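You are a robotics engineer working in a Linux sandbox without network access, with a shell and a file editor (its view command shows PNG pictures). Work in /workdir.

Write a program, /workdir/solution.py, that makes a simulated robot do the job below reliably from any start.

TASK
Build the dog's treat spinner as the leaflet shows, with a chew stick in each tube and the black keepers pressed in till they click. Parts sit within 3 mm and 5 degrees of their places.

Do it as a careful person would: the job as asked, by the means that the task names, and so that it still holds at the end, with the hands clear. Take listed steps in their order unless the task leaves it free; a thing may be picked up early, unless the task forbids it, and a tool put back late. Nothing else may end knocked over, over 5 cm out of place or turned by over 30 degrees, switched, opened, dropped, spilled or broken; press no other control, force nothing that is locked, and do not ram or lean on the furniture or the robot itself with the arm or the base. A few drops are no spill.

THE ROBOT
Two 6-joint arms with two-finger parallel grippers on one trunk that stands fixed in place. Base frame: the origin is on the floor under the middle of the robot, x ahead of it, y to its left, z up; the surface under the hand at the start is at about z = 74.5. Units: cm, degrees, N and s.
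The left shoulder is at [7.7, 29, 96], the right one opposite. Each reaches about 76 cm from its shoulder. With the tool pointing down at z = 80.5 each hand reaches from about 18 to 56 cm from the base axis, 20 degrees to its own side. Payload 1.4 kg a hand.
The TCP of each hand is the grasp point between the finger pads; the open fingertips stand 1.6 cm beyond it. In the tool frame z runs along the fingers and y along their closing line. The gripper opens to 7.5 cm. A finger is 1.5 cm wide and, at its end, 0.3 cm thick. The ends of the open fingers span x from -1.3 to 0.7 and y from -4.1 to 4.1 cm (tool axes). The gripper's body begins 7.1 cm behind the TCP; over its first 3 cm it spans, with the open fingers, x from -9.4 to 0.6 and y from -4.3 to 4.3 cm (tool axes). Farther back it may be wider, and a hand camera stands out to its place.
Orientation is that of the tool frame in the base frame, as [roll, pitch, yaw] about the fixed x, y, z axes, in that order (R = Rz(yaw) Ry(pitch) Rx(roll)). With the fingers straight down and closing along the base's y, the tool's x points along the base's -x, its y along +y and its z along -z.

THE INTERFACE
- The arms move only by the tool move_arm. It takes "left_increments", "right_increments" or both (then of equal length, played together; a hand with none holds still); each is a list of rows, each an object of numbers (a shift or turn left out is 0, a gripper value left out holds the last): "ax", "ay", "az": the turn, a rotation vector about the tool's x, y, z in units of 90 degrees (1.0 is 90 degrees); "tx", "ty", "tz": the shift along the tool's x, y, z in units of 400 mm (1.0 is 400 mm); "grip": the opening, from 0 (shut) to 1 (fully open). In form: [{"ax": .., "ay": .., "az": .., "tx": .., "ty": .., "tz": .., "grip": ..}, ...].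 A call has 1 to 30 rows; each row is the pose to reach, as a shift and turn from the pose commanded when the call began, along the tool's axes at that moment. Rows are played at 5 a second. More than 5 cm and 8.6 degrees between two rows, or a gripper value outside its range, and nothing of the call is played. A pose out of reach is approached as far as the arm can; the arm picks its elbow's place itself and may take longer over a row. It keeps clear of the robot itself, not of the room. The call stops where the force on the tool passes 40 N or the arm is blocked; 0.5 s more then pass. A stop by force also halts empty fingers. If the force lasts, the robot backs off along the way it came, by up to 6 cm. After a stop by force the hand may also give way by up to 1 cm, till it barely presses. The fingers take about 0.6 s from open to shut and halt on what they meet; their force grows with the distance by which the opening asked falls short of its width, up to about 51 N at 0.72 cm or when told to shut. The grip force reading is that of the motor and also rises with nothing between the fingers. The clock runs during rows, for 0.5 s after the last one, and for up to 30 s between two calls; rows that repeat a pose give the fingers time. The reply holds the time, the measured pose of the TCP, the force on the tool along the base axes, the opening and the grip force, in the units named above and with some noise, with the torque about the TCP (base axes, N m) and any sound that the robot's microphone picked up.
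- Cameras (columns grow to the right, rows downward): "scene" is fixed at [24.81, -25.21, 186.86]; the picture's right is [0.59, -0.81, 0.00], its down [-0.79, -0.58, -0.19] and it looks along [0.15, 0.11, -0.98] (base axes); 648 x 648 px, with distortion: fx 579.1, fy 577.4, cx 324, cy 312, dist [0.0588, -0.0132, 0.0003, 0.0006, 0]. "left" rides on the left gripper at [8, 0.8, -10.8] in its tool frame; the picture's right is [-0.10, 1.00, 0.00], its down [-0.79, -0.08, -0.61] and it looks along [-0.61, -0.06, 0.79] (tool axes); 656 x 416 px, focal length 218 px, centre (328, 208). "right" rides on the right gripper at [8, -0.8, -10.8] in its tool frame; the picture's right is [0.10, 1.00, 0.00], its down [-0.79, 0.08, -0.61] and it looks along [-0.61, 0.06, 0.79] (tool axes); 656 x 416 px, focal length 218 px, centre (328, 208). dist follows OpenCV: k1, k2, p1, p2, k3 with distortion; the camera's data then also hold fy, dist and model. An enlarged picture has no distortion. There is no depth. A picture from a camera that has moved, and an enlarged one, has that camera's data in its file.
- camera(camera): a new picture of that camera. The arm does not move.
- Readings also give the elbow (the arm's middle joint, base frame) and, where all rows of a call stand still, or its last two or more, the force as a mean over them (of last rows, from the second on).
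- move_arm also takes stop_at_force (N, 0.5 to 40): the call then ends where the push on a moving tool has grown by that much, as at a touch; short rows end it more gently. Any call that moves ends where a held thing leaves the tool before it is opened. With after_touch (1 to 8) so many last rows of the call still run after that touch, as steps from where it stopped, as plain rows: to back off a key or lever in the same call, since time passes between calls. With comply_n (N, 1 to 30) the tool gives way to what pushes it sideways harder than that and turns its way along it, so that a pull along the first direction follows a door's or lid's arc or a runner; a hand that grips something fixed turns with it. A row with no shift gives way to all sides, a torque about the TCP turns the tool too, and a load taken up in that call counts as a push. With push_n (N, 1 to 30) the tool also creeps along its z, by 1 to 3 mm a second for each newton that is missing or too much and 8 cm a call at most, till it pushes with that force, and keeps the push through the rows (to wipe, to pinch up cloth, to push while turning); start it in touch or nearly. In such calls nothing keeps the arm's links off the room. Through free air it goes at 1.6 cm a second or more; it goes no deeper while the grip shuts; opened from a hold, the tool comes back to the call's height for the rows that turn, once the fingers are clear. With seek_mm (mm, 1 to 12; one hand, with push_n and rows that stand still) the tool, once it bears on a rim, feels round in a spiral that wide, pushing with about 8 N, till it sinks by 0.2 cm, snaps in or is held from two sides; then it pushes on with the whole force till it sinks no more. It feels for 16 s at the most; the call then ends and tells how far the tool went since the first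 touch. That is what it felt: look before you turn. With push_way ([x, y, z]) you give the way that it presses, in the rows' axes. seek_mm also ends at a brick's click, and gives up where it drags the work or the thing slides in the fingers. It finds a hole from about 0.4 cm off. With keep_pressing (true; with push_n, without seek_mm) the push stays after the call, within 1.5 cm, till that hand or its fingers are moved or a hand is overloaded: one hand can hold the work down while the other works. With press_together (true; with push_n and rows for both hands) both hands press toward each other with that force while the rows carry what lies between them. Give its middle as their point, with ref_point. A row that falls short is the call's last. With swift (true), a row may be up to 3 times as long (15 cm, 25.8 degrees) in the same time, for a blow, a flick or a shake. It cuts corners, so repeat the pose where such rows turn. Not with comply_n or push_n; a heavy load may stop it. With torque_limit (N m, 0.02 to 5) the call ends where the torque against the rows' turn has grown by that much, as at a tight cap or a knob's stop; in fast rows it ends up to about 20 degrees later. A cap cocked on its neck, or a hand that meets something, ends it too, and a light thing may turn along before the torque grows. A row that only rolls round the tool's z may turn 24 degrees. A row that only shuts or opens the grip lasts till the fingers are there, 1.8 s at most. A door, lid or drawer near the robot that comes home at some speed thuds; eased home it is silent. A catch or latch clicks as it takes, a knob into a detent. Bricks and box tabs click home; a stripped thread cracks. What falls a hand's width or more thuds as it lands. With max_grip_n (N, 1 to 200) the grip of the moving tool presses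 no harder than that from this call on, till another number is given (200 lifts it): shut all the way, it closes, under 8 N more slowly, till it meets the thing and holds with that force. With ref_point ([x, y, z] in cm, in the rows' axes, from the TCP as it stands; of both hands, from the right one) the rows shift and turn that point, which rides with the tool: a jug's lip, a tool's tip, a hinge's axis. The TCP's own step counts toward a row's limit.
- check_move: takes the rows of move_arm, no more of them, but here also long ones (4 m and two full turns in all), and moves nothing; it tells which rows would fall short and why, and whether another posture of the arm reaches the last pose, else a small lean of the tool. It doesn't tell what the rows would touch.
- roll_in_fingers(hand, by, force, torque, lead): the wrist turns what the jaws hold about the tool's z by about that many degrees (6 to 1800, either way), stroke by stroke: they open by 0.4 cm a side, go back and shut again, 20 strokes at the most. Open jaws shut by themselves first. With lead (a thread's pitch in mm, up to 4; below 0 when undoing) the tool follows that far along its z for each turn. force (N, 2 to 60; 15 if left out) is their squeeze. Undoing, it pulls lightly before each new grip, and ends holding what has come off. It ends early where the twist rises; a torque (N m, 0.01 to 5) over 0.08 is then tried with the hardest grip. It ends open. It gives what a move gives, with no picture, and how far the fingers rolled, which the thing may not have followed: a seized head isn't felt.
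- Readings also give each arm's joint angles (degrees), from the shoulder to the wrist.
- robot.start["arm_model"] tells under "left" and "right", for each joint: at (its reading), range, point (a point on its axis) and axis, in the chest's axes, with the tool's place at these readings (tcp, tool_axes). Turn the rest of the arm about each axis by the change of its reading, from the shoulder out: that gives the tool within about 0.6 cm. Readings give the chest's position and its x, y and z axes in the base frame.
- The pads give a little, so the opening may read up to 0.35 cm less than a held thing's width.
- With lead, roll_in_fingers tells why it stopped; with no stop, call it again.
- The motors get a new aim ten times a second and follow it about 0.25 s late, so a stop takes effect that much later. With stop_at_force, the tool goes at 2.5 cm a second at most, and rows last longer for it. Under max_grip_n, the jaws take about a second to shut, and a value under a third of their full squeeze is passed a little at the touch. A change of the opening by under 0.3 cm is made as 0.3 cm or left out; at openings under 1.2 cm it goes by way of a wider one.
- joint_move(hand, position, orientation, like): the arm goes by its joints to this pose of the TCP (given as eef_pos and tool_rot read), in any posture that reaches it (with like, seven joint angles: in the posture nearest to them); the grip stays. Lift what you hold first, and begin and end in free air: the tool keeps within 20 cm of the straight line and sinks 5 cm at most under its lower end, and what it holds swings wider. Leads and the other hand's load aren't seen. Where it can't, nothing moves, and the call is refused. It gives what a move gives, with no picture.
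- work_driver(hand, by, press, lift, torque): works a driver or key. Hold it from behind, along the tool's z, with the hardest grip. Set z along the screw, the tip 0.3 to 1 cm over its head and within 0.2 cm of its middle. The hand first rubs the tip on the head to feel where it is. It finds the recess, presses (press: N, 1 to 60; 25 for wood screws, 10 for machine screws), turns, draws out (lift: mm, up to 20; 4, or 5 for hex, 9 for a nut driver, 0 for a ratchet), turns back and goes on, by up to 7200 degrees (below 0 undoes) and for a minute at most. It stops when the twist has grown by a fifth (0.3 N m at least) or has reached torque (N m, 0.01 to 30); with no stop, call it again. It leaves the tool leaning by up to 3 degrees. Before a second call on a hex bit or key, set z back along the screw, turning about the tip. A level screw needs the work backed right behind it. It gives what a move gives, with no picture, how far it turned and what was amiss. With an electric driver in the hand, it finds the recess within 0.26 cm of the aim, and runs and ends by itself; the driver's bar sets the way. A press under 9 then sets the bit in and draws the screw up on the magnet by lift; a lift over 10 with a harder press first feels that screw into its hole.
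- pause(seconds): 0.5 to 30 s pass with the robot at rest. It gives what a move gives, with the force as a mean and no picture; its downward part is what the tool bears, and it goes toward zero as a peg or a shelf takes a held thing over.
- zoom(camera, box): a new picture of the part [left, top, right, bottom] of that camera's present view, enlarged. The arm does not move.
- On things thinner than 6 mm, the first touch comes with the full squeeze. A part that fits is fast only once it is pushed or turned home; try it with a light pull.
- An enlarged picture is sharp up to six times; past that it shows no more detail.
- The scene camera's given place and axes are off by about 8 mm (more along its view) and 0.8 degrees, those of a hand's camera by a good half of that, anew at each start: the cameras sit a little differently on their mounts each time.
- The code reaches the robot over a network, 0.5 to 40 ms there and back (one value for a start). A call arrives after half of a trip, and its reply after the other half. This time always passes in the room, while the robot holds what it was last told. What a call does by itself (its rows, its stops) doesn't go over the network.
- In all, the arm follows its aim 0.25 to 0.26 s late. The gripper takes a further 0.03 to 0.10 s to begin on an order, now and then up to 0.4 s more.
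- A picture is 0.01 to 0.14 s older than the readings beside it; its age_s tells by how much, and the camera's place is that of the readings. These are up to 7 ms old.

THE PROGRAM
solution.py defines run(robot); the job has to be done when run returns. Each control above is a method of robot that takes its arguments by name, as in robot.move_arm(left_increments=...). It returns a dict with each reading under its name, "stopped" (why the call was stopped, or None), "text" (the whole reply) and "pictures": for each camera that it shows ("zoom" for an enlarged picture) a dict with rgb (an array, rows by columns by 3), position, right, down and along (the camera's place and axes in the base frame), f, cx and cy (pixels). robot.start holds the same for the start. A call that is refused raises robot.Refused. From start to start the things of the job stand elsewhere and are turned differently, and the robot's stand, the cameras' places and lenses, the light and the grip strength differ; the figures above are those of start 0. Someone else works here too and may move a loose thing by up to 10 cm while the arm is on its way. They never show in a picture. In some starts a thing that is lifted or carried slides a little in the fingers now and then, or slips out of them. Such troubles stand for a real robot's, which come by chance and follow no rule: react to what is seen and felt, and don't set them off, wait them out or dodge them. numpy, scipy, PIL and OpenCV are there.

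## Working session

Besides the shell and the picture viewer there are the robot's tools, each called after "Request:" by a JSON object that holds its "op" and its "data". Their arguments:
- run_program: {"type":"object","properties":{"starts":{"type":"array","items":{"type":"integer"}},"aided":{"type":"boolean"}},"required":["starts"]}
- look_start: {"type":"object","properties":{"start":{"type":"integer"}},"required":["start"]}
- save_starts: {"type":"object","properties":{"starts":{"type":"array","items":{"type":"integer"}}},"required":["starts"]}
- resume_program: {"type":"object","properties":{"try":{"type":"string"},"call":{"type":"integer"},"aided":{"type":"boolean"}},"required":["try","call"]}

Start 0 reads:
time: 0.0
left_eef_pos: [31.0, 12.42, 97.6]
left_tool_rot: [-179.7, 0.0, 179.8]
left_force: [-0.4, -0.4, -0.1]
left_torque: [-0.04, 0.0, -0.02]
left_gripper_width: 7.5
left_grasp_force: 0.1
left_joint angles: [30.8, 15.3, 0.0, 88.1, 76.5, 89.8, 30.6]
left_elbow: [13.69, 25.39, 121.5]
right_eef_pos: [33.77, -20.48, 97.62]
right_tool_rot: [179.8, 0.1, -179.9]
right_force: [-1.2, -0.1, -0.2]
right_torque: [0.0, 0.01, -0.01]
right_gripper_width: 7.5
right_grasp_force: 0.1
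right_joint angles: [16.4, 13.7, 0.0, 90.0, 76.1, 89.8, 16.3]
right_elbow: [13.9, -27.71, 121.58]
chest position: [0.01, 0.01, 95.97]
chest axes: [[1.0, -0.0002, 0.0], [0.0002, 1.0, 0.0], [0.0, 0.0, 1.0]]
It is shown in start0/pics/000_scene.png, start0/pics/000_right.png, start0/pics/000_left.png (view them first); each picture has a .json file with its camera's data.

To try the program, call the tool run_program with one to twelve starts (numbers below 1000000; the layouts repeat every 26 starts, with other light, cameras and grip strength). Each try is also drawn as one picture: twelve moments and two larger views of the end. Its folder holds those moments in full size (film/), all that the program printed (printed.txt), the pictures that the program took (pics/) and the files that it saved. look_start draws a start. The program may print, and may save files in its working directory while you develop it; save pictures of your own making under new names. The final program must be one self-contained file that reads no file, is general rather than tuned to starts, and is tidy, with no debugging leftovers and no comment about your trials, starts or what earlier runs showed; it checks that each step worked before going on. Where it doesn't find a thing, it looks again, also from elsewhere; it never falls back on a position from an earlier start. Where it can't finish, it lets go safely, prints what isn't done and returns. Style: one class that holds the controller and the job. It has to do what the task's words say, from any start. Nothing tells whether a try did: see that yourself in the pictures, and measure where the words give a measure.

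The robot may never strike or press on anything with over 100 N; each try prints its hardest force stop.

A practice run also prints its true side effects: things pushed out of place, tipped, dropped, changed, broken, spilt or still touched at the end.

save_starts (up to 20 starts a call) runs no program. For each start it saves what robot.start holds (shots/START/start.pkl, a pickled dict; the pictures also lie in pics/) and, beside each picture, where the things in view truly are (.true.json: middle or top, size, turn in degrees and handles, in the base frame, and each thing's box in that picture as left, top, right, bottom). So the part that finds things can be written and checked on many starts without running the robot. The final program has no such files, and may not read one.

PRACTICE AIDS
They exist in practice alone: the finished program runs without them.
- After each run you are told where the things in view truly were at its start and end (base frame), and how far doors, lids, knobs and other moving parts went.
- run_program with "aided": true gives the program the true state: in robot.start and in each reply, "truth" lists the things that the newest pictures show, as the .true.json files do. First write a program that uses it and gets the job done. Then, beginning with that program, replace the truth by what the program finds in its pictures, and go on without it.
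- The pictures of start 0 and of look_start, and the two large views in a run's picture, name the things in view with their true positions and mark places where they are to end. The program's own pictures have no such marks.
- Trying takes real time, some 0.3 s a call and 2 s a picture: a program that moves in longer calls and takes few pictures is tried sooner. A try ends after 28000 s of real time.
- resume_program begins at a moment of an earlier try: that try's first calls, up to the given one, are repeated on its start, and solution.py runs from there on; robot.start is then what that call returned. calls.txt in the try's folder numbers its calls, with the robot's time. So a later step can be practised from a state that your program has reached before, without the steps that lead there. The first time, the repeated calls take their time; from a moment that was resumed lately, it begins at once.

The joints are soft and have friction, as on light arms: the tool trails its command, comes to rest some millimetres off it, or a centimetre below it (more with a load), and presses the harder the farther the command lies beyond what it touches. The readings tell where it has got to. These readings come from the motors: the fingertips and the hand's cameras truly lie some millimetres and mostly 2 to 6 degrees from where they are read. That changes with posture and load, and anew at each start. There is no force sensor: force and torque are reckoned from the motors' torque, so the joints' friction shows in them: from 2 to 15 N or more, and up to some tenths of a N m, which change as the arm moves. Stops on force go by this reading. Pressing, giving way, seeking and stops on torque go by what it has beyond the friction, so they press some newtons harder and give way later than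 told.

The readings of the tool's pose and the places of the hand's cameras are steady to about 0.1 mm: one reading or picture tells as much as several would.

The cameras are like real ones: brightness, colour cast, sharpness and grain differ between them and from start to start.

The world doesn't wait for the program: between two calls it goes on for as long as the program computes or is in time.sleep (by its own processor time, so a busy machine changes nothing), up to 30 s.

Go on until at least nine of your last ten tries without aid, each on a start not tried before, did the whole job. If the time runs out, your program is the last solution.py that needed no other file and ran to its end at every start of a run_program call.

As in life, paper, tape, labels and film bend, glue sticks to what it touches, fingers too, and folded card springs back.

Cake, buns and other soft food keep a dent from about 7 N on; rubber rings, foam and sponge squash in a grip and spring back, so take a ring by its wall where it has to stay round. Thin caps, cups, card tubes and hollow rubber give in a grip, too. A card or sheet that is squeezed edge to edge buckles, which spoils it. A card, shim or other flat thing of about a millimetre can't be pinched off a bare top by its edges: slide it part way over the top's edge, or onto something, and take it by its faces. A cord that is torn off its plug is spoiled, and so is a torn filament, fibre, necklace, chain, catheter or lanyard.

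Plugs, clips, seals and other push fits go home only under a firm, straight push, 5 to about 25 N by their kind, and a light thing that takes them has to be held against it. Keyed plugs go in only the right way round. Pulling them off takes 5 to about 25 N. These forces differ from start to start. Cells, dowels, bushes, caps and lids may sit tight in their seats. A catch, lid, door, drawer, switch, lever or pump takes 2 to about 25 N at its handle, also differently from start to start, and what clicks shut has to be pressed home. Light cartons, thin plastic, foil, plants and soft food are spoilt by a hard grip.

```bash
cd /workdir; ls -laR . | head -50; cat start0/pics/*.json; nproc; free -g
```

```text
.:
total 16
drwxr-xr-x  4 agent agent 4096 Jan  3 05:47 .
drwxr-xr-x 22 root  root  4096 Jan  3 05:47 ..
drwxr-xr-x  2 agent agent 4096 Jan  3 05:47 pics
drwxr-xr-x  3 agent agent 4096 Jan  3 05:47 start0

./pics:
total 8
drwxr-xr-x 2 agent agent 4096 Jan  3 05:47 .
drwxr-xr-x 4 agent agent 4096 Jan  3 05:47 ..

./start0:
total 12
drwxr-xr-x 3 agent agent 4096 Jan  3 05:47 .
drwxr-xr-x 4 agent agent 4096 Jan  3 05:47 ..
drwxr-xr-x 2 agent agent 4096 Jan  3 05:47 pics

./start0/pics:
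total 1520
drwxr-xr-x 2 agent agent   4096 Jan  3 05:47 .
drwxr-xr-x 3 agent agent   4096 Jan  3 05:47 ..
-rw-r--r-- 1 agent agent    196 Jan  1  1970 000_left.json
-rw-r--r-- 1 agent agent 414209 Jan  1  1970 000_left.png
-rw-r--r-- 1 agent agent    196 Jan  1  1970 000_right.json
-rw-r--r-- 1 agent agent 459386 Jan  1  1970 000_right.png
-rw-r--r-- 1 agent agent    275 Jan  1  1970 000_scene.json
-rw-r--r-- 1 agent agent 651974 Jan  1  1970 000_scene.png
{"position": [23.05, 13.33, 108.44], "right": [0.0997, 0.995, -0.0066], "down": [0.7876, -0.0748, 0.6116], "along": [0.608, -0.0661, -0.7912], "f": 218.1, "cx": 328.0, "cy": 208.0, "age_s": 0.039}{"position": [25.66, -21.25, 108.29], "right": [-0.1008, 0.9949, 0.0026], "down": [0.7864, 0.078, 0.6129], "along": [0.6095, 0.0639, -0.7902], "f": 218.1, "cx": 328.0, "cy": 208.0, "age_s": 0.037}{"position": [24.81, -25.21, 186.86], "right": [0.5898, -0.8075, 0.0], "down": [-0.7934, -0.5795, -0.1863], "along": [0.1504, 0.1099, -0.9825], "f": 579.1, "cx": 324.0, "cy": 312.0, "fy": 577.4, "dist": [0.0588, -0.0132, 0.0003, 0.0006, 0], "model": "radial", "age_s": 0.112}2
               total        used        free      shared  buff/cache   available
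Mem:               3           0           3           0           0           3
Swap:              0           0           0
```

View /workdir/start0/pics/000_scene.png

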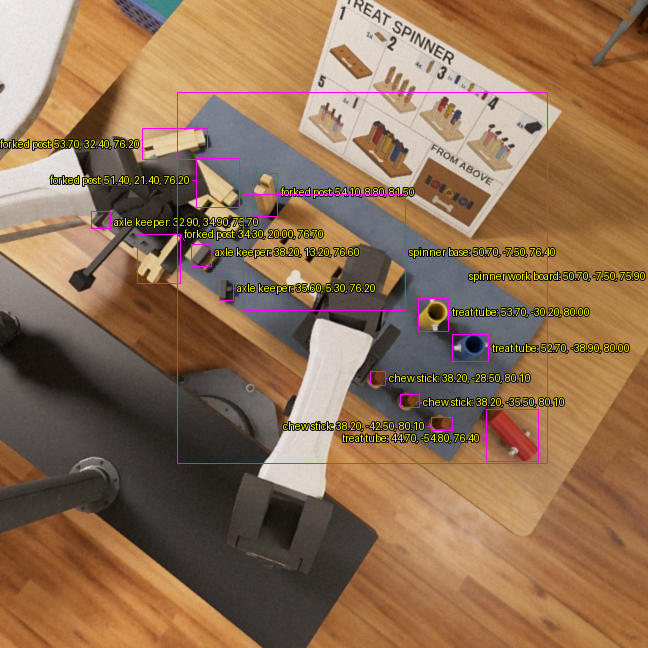

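View /workdir/start0/pics/000_right.png

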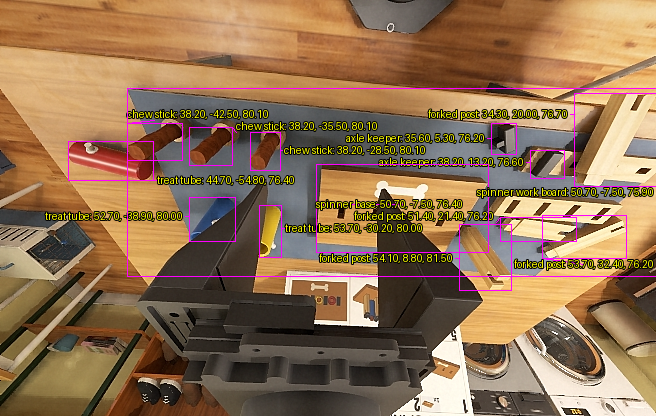

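View /workdir/start0/pics/000_left.png

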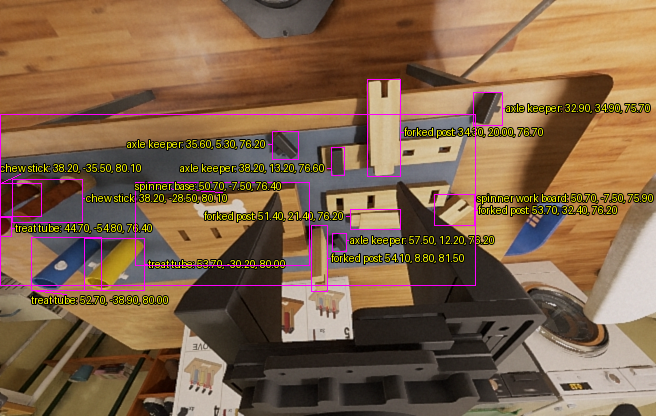

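Request:
{"op": "save_starts", "data": {"starts": [0,1,2,3,4,5,6,7,8,9,10,11,12]}}

```text
shots/0: start.pkl, pics/000_scene.true.json, pics/000_right.true.json, pics/000_left.true.json
shots/1: start.pkl, pics/000_scene.true.json, pics/000_right.true.json, pics/000_left.true.json
shots/2: start.pkl, pics/000_scene.true.json, pics/000_right.true.json, pics/000_left.true.json
shots/3: start.pkl, pics/000_scene.true.json, pics/000_right.true.json, pics/000_left.true.json
shots/4: start.pkl, pics/000_scene.true.json, pics/000_right.true.json, pics/000_left.true.json
shots/5: start.pkl, pics/000_scene.true.json, pics/000_right.true.json, pics/000_left.true.json
shots/6: start.pkl, pics/000_scene.true.json, pics/000_right.true.json, pics/000_left.true.json
shots/7: start.pkl, pics/000_scene.true.json, pics/000_right.true.json, pics/000_left.true.json
shots/8: start.pkl, pics/000_scene.true.json, pics/000_right.true.json, pics/000_left.true.json
shots/9: start.pkl, pics/000_scene.true.json, pics/000_right.true.json, pics/000_left.true.json
shots/10: start.pkl, pics/000_scene.true.json, pics/000_right.true.json, pics/000_left.true.json
shots/11: start.pkl, pics/000_scene.true.json, pics/000_right.true.json, pics/000_left.true.json
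shots/12: start.pkl, pics/000_scene.true.json, pics/000_right.true.json, pics/000_left.true.json
```

Request:
{"op": "look_start", "data": {"start": 1}}

```text
time: 0.0
left_eef_pos: [32.0, 23.2, 97.61]
left_tool_rot: [179.8, 0.1, 179.8]
left_force: [-1.1, -0.2, 0.6]
left_torque: [0.0, 0.0, 0.01]
left_gripper_width: 7.52
left_grasp_force: 0.1
left_joint angles: [12.7, 8.6, 0.0, 96.3, 75.1, 90.2, 12.6]
left_elbow: [11.8, 28.71, 122.08]
right_eef_pos: [28.24, -43.29, 97.56]
right_tool_rot: [-179.7, -0.3, 179.9]
right_force: [-0.1, -0.3, -0.1]
right_torque: [-0.01, 0.03, 0.01]
right_gripper_width: 7.52
right_grasp_force: 0.1
right_joint angles: [-26.3, 5.7, 0.0, 99.6, 74.8, 90.4, -26.2]
right_elbow: [10.08, -32.0, 122.29]
chest position: [0.0, 0.01, 96.0]
chest axes: [[1.0, -0.0002, 0.0], [0.0002, 1.0, 0.0], [0.0, 0.0, 1.0]]
pictures: runs/002_start1/pics/000_scene.png, runs/002_start1/pics/000_right.png, runs/002_start1/pics/000_left.png
```

```bash
cd /workdir; cat shots/0/pics/000_scene.true.json; echo; ls shots/0 shots/0/pics; python3 -c "
import pickle
d=pickle.load(open('shots/0/start.pkl','rb'))
for k,v in d.items():
    if k!='pictures': print(k,':',v)
for k,v in d['pictures'].items(): print(k,{a:(b if a!='rgb' else b.shape) for a,b in v.items()})
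"; python3 -V; pip list 2>/dev/null
```

```text
{"time_s": 0.0, "things": [{"name": "forked post", "centre": [54.1, 8.8, 81.5], "size": [1.8, 4.0, 12.4], "yaw": 98.0, "tilt": 0, "foot_top_z": [75.3, 87.7], "box": [253, 173, 277, 216]}, {"name": "forked post", "centre": [34.3, 20.0, 76.7], "size": [1.8, 4.0, 12.4], "yaw": 0.0, "tilt": 108, "foot_top_z": [74.0, 79.5], "box": [137, 234, 180, 283]}, {"name": "forked post", "centre": [51.4, 21.4, 76.2], "size": [1.8, 4.0, 12.4], "yaw": 82.0, "tilt": 90, "foot_top_z": [75.3, 77.1], "box": [196, 158, 239, 207]}, {"name": "forked post", "centre": [53.7, 32.4, 76.2], "size": [1.8, 4.0, 12.4], "yaw": -122.0, "tilt": 90, "foot_top_z": [75.3, 77.1], "box": [142, 128, 207, 159]}, {"name": "treat tube", "centre": [44.7, -54.8, 76.4], "size": [6.0, 3.8, 9.5], "yaw": -13.0, "tilt": 90, "foot_top_z": [73.5, 79.3], "box": [486, 409, 538, 461]}, {"name": "chew stick", "centre": [38.2, -28.5, 80.1], "size": [2.0, 2.0, 9.6], "yaw": -90.0, "tilt": 0, "foot_top_z": [75.3, 84.9], "box": [370, 371, 385, 385]}, {"name": "treat tube", "centre": [53.7, -30.2, 80.0], "size": [6.0, 3.8, 9.5], "yaw": -141.0, "tilt": 0, "foot_top_z": [75.3, 84.8], "box": [418, 298, 448, 331]}, {"name": "chew stick", "centre": [38.2, -35.5, 80.1], "size": [2.0, 2.0, 9.6], "yaw": -90.0, "tilt": 0, "foot_top_z": [75.3, 84.9], "box": [400, 394, 419, 407]}, {"name": "treat tube", "centre": [52.7, -38.9, 80.0], "size": [6.0, 3.8, 9.5], "yaw": 133.0, "tilt": 0, "foot_top_z": [75.3, 84.8], "box": [452, 334, 488, 361]}, {"name": "chew stick", "centre": [38.2, -42.5, 80.1], "size": [2.0, 2.0, 9.6], "yaw": -90.0, "tilt": 0, "foot_top_z": [75.3, 84.9], "box": [431, 417, 452, 430]}, {"name": "axle keeper", "centre": [32.9, 34.9, 75.7], "size": [1.8, 4.0, 2.4], "yaw": 100.0, "tilt":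 70, "foot_top_z": [74.2, 77.2], "box": [91, 211, 110, 228]}, {"name": "axle keeper", "centre": [35.6, 5.3, 76.2], "size": [1.8, 4.0, 2.4], "yaw": 93.0, "tilt": 90, "foot_top_z": [75.3, 77.1], "box": [219, 279, 233, 300]}, {"name": "axle keeper", "centre": [57.5, 12.2, 76.2], "size": [1.8, 4.0, 2.4], "yaw": -69.0, "tilt": 90, "foot_top_z": [75.3, 77.1]}, {"name": "axle keeper", "centre": [38.2, 13.2, 76.6], "size": [1.8, 4.0, 2.4], "yaw": -90.0, "tilt": 0, "foot_top_z": [75.4, 77.8], "box": [191, 244, 211, 266]}, {"name": "spinner base", "centre": [50.7, -7.5, 76.4], "size": [27.0, 17.0, 2.2], "yaw": -90.0, "tilt": 0, "foot_top_z": [75.3, 77.5], "box": [243, 194, 405, 310]}, {"name": "spinner work board", "centre": [50.7, -7.5, 75.9], "size": [82.0, 34.0, 2.8], "yaw": -90.0, "tilt": 0, "foot_top_z": [74.5, 77.3], "box": [177, 92, 547, 463]}]}
shots/0:
pics
start.pkl

shots/0/pics:
000_left.json
000_left.png
000_left.true.json
000_right.json
000_right.png
000_right.true.json
000_scene.json
000_scene.png
000_scene.true.json
stopped : None
text : time: 0.0
left_eef_pos: [31.0, 12.42, 97.6]
left_tool_rot: [-179.7, 0.0, 179.8]
left_force: [-0.4, -0.4, -0.1]
left_torque: [-0.04, 0.0, -0.02]
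left_gripper_width: 7.5
left_grasp_force: 0.1
left_joint angles: [30.8, 15.3, 0.0, 88.1, 76.5, 89.8, 30.6]
left_elbow: [13.69, 25.39, 121.5]
right_eef_pos: [33.77, -20.48, 97.62]
right_tool_rot: [179.8, 0.1, -179.9]
right_force: [-1.2, -0.1, -0.2]
right_torque: [0.0, 0.01, -0.01]
right_gripper_width: 7.5
right_grasp_force: 0.1
right_joint angles: [16.4, 13.7, 0.0, 90.0, 76.1, 89.8, 16.3]
right_elbow: [13.9, -27.71, 121.58]
chest position: [0.01, 0.01, 95.97]
chest axes: [[1.0, -0.0002, 0.0], [0.0002, 1.0, 0.0], [0.0, 0.0, 1.0]]
time : 0.0
left_eef_pos : [31.0, 12.42, 97.6]
left_tool_rot : [-179.7, 0.0, 179.8]
left_force : [-0.4, -0.4, -0.1]
left_torque : [-0.04, 0.0, -0.02]
left_gripper_width : 7.5
left_grasp_force : 0.1
left_joint angles : [30.8, 15.3, 0.0, 88.1, 76.5, 89.8, 30.6]
left_elbow : [13.69, 25.39, 121.5]
right_eef_pos : [33.77, -20.48, 97.62]
right_tool_rot : [179.8, 0.1, -179.9]
right_force : [-1.2, -0.1, -0.2]
right_torque : [0.0, 0.01, -0.01]
right_gripper_width : 7.5
right_grasp_force : 0.1
right_joint angles : [16.4, 13.7, 0.0, 90.0, 76.1, 89.8, 16.3]
right_elbow : [13.9, -27.71, 121.58]
chest position : [0.01, 0.01, 95.97]
chest axes : [[1.0, -0.0002, 0.0], [0.0002, 1.0, 0.0], [0.0, 0.0, 1.0]]
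arm_model : {'left': {'at': [30.77, 15.26, 0.0, 88.09, 76.5, 89.76, 30.61], 'range': [[-148.0, 173.0], [-88.0, 118.0], [0.0, 0.0], [2.0, 175.0], [-88.0, 88.0], [2.0, 178.0], [-118.0, 118.0]], 'point': [[6.0, 30.0, -4.09], [7.72, 28.97, 0.0], [7.72, 28.97, 0.0], [13.69, 25.42, 25.47], [35.36, 12.52, 25.65], [38.77, 10.49, 18.26], [35.38, 12.49, 14.72]], 'axis': [[0.0, 0.0, -1.0], [0.5115, 0.8593, 0.0], [0.0, 0.0, 0.0], [0.5115, 0.8593, 0.0], [0.5115, 0.8593, 0.0], [0.8593, -0.5115, 0.0027], [-0.0002, 0.005, 1.0]], 'slides': [False, False, False, False, False, False, False], 'tcp': [30.98, 12.44, 1.62], 'tool_axes': [[-1.0, 0.0028, -0.0002], [0.0028, 1.0, -0.005], [0.0002, -0.005, -1.0]]}, 'right': {'at': [16.43, 13.73, 0.0, 90.01, 76.09, 89.8, 16.28], 'range': [[-148.0, 173.0], [-88.0, 118.0], [0.0, 0.0], [2.0, 175.0], [-88.0, 88.0], [2.0, 178.0], [-118.0, 118.0]], 'point': [[6.0, -30.0, -4.09], [7.92, -29.43, 0.0], [7.92, -29.43, 0.0], [13.93, -27.66, 25.65], [38.12, -20.52, 25.66], [41.93, -19.4, 18.27], [38.15, -20.51, 14.73]], 'axis': [[0.0, 0.0, 1.0], [-0.2829, 0.9592, 0.0], [0.0, 0.0, 0.0], [-0.2829, 0.9592, 0.0], [-0.2829, 0.9592, 0.0], [-0.9591, -0.2829, -0.003], [0.0019, 0.0042, -1.0]], 'slides': [False, False, False, False, False, False, False], 'tcp': [33.77, -20.46, 1.62], 'tool_axes': [[-1.0, -0.0026, -0.0019], [-0.0026, 1.0, 0.0042], [0.0019, 0.0042, -1.0]]}}
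scene {'position': array([ 24.81, -25.21, 186.86]), 'right': array([ 0.5898, -0.8075,  0.    ]), 'down': array([-0.7934, -0.5795, -0.1863]), 'along': array([ 0.1504,  0.1099, -0.9825]), 'f': 579.1, 'cx': 324.0, 'cy': 312.0, 'fy': 577.4, 'dist': array([ 0.0588, -0.0132,  0.0003,  0.0006,  0.    ]), 'model': 'radial', 'age_s': 0.112, 'rgb': (648, 648, 3)}
right {'position': array([ 25.66, -21.25, 108.29]), 'right': array([-0.1008,  0.9949,  0.0026]), 'down': array([0.7864, 0.078 , 0.6129]), 'along': array([ 0.6095,  0.0639, -0.7902]), 'f': 218.1, 'cx': 328.0, 'cy': 208.0, 'age_s': 0.037, 'rgb': (416, 656, 3)}
left {'position': array([ 23.05,  13.33, 108.44]), 'right': array([ 0.0997,  0.995 , -0.0066]), 'down': array([ 0.7876, -0.0748,  0.6116]), 'along': array([ 0.608 , -0.0661, -0.7912]), 'f': 218.1, 'cx': 328.0, 'cy': 208.0, 'age_s': 0.039, 'rgb': (416, 656, 3)}
Python 3.13.15
```

View /workdir/runs/002_start1/pics/000_scene.png

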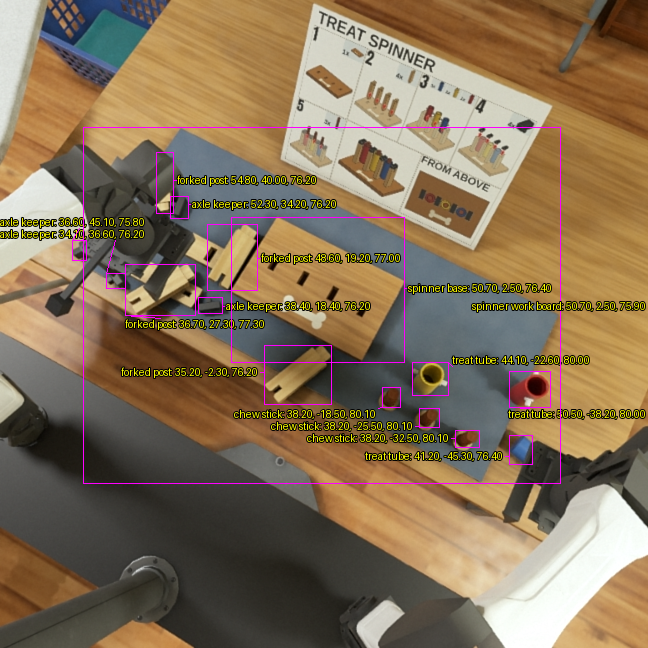

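Request:
{"op": "save_starts", "data": {"starts": [13,14,15,16,17,18,19,20,21,22,23,24,25]}}

```text
shots/13: start.pkl, pics/000_scene.true.json, pics/000_right.true.json, pics/000_left.true.json
shots/14: start.pkl, pics/000_scene.true.json, pics/000_right.true.json, pics/000_left.true.json
shots/15: start.pkl, pics/000_scene.true.json, pics/000_right.true.json, pics/000_left.true.json
shots/16: start.pkl, pics/000_scene.true.json, pics/000_right.true.json, pics/000_left.true.json
shots/17: start.pkl, pics/000_scene.true.json, pics/000_right.true.json, pics/000_left.true.json
shots/18: start.pkl, pics/000_scene.true.json, pics/000_right.true.json, pics/000_left.true.json
shots/19: start.pkl, pics/000_scene.true.json, pics/000_right.true.json, pics/000_left.true.json
shots/20: start.pkl, pics/000_scene.true.json, pics/000_right.true.json, pics/000_left.true.json
shots/21: start.pkl, pics/000_scene.true.json, pics/000_right.true.json, pics/000_left.true.json
shots/22: start.pkl, pics/000_scene.true.json, pics/000_right.true.json, pics/000_left.true.json
shots/23: start.pkl, pics/000_scene.true.json, pics/000_right.true.json, pics/000_left.true.json
shots/24: start.pkl, pics/000_scene.true.json, pics/000_right.true.json, pics/000_left.true.json
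shots/25: start.pkl, pics/000_scene.true.json, pics/000_right.true.json, pics/000_left.true.json
```

```bash
cd /workdir; mkdir -p tools tmp; cat > tools/tab.py <<'E'
import json,sys,pickle
def things(s):
    out={}
    for c in ['scene','left','right']:
        for t in json.load(open(f'shots/{s}/pics/000_{c}.true.json'))['things']:
            out[(t['name'],tuple(t['centre']))]=t
    return sorted(out.values(),key=lambda t:t['name'])
if __name__=='__main__':
  for s in map(int,sys.argv[1:]):
    T=things(s)
    d=pickle.load(open(f'shots/{s}/start.pkl','rb'))
    print('==',s,d['left_eef_pos'],d['right_eef_pos'],d['pictures']['scene']['position'])
    for n in sorted(set(t['name'] for t in T)):
        print('  ',n[:13].ljust(13),' | '.join('%.1f %.1f %.1f y%d t%d'%(*t['centre'],t['yaw'],t['tilt']) for t in T if t['name']==n), [t['size'] for t in T if t['name']==n][0] if s<2 or n.startswith('spinner b') else '')
E
python3 tools/tab.py $(seq 0 25) | grep -v "work" 
```

```text
== 0 [31.0, 12.42, 97.6] [33.77, -20.48, 97.62] [ 24.81 -25.21 186.86]
   axle keeper   32.9 34.9 75.7 y100 t70 | 35.6 5.3 76.2 y93 t90 | 57.5 12.2 76.2 y-69 t90 | 38.2 13.2 76.6 y-90 t0 [1.8, 4.0, 2.4]
   chew stick    38.2 -28.5 80.1 y-90 t0 | 38.2 -35.5 80.1 y-90 t0 | 38.2 -42.5 80.1 y-90 t0 [2.0, 2.0, 9.6]
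   forked post   54.1 8.8 81.5 y98 t0 | 34.3 20.0 76.7 y0 t108 | 51.4 21.4 76.2 y82 t90 | 53.7 32.4 76.2 y-122 t90 [1.8, 4.0, 12.4]
   spinner base  50.7 -7.5 76.4 y-90 t0 [27.0, 17.0, 2.2]
   treat tube    44.7 -54.8 76.4 y-13 t90 | 53.7 -30.2 80.0 y-141 t0 | 52.7 -38.9 80.0 y133 t0 [6.0, 3.8, 9.5]
== 1 [32.0, 23.2, 97.61] [28.24, -43.29, 97.56] [ 18.18 -16.52 185.73]
   axle keeper   34.1 36.6 76.2 y178 t90 | 38.4 18.4 76.2 y40 t90 | 52.3 34.2 76.2 y105 t90 | 36.6 45.1 75.8 y90 t77 [1.8, 4.0, 2.4]
   chew stick    38.2 -18.5 80.1 y-90 t0 | 38.2 -25.5 80.1 y-90 t0 | 38.2 -32.5 80.1 y-90 t0 [2.0, 2.0, 9.6]
   forked post   54.8 40.0 76.2 y49 t90 | 36.7 27.3 77.3 y-1 t90 | 35.2 -2.3 76.2 y-10 t90 | 48.6 19.2 77.0 y92 t90 [1.8, 4.0, 12.4]
   spinner base  50.7 2.5 76.4 y-90 t0 [27.0, 17.0, 2.2]
   treat tube    50.5 -38.2 80.0 y-172 t0 | 44.1 -22.6 80.0 y97 t0 | 41.2 -45.3 76.4 y166 t90 [6.0, 3.8, 9.5]
== 2 [25.24, 47.32, 97.55] [27.04, -45.31, 97.61] [ 36.21 -30.49 185.36]
   axle keeper   49.3 15.8 76.2 y7 t90 | 43.4 34.6 76.2 y180 t108 | 43.8 10.2 76.2 y-174 t90 | 66.9 27.3 76.2 y-20 t90 
   chew stick    48.2 -18.5 80.1 y-90 t0 | 48.2 -25.5 80.1 y-90 t0 | 48.2 -32.5 80.1 y-90 t0 
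   forked post   44.7 38.4 76.9 y0 t107 | 64.6 41.4 76.2 y-73 t90 | 49.1 44.6 75.9 y-90 t90 | 55.5 19.5 77.1 y-89 t90 
   ironing board 25.0 80.0 43.9 y0 t0 Traceback (most recent call last):
  File "/workdir/tools/tab.py", line 14, in <module>
    print('  ',n[:13].ljust(13),' | '.join('%.1f %.1f %.1f y%d t%d'%(*t['centre'],t['yaw'],t['tilt']) for t in T if t['name']==n), [t['size'] for t in T if t['name']==n][0] if s<2 or n.startswith('spinner b') else '')
                                ~~~~~~~~~~^^^^^^^^^^^^^^^^^^^^^^^^^^^^^^^^^^^^^^^^^^^^^^^^^^^^^^^^^^^^^^^^^^^^^^^^^^^^^^^^^^^^^^^
  File "/workdir/tools/tab.py", line 14, in <genexpr>
    print('  ',n[:13].ljust(13),' | '.join('%.1f %.1f %.1f y%d t%d'%(*t['centre'],t['yaw'],t['tilt']) for t in T if t['name']==n), [t['size'] for t in T if t['name']==n][0] if s<2 or n.startswith('spinner b') else '')
                                                                                  ~^^^^^^^
KeyError: 'yaw'
```

```bash
cd /workdir; python3 -c "
import cv2,numpy as np,pickle
print(cv2.__version__,np.__version__)
ims=[pickle.load(open(f'shots/{s}/start.pkl','rb'))['pictures']['scene']['rgb'] for s in range(2,8)]
print([i.shape for i in ims])
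im=np.vstack([np.hstack(ims[:3]),np.hstack(ims[3:6])])
cv2.imwrite('tmp/a.png',im[:,:,::-1])
"; python3 -c "import scipy;print(scipy.__version__)"; which gcc g++ cc; python3 -c "import mujoco"; python3 -c "import torch"; python3 -c "import matplotlib"
```

```text
4.12.0 2.3.5
[(648, 648, 3), (648, 648, 3), (648, 648, 3), (648, 648, 3), (648, 648, 3), (648, 648, 3)]
1.16.1which: no gcc in (/usr/local/sbin:/usr/local/bin:/usr/sbin:/usr/bin:/sbin:/bin)
which: no g++ in (/usr/local/sbin:/usr/local/bin:/usr/sbin:/usr/bin:/sbin:/bin)
which: no cc in (/usr/local/sbin:/usr/local/bin:/usr/sbin:/usr/bin:/sbin:/bin)
Traceback (most recent call last):
  File "<string>", line 1, in <module>
    import torch
ModuleNotFoundError: No module named 'torch'
Traceback (most recent call last):
  File "<string>", line 1, in <module>
    import matplotlib
ModuleNotFoundError: No module named 'matplotlib'
```

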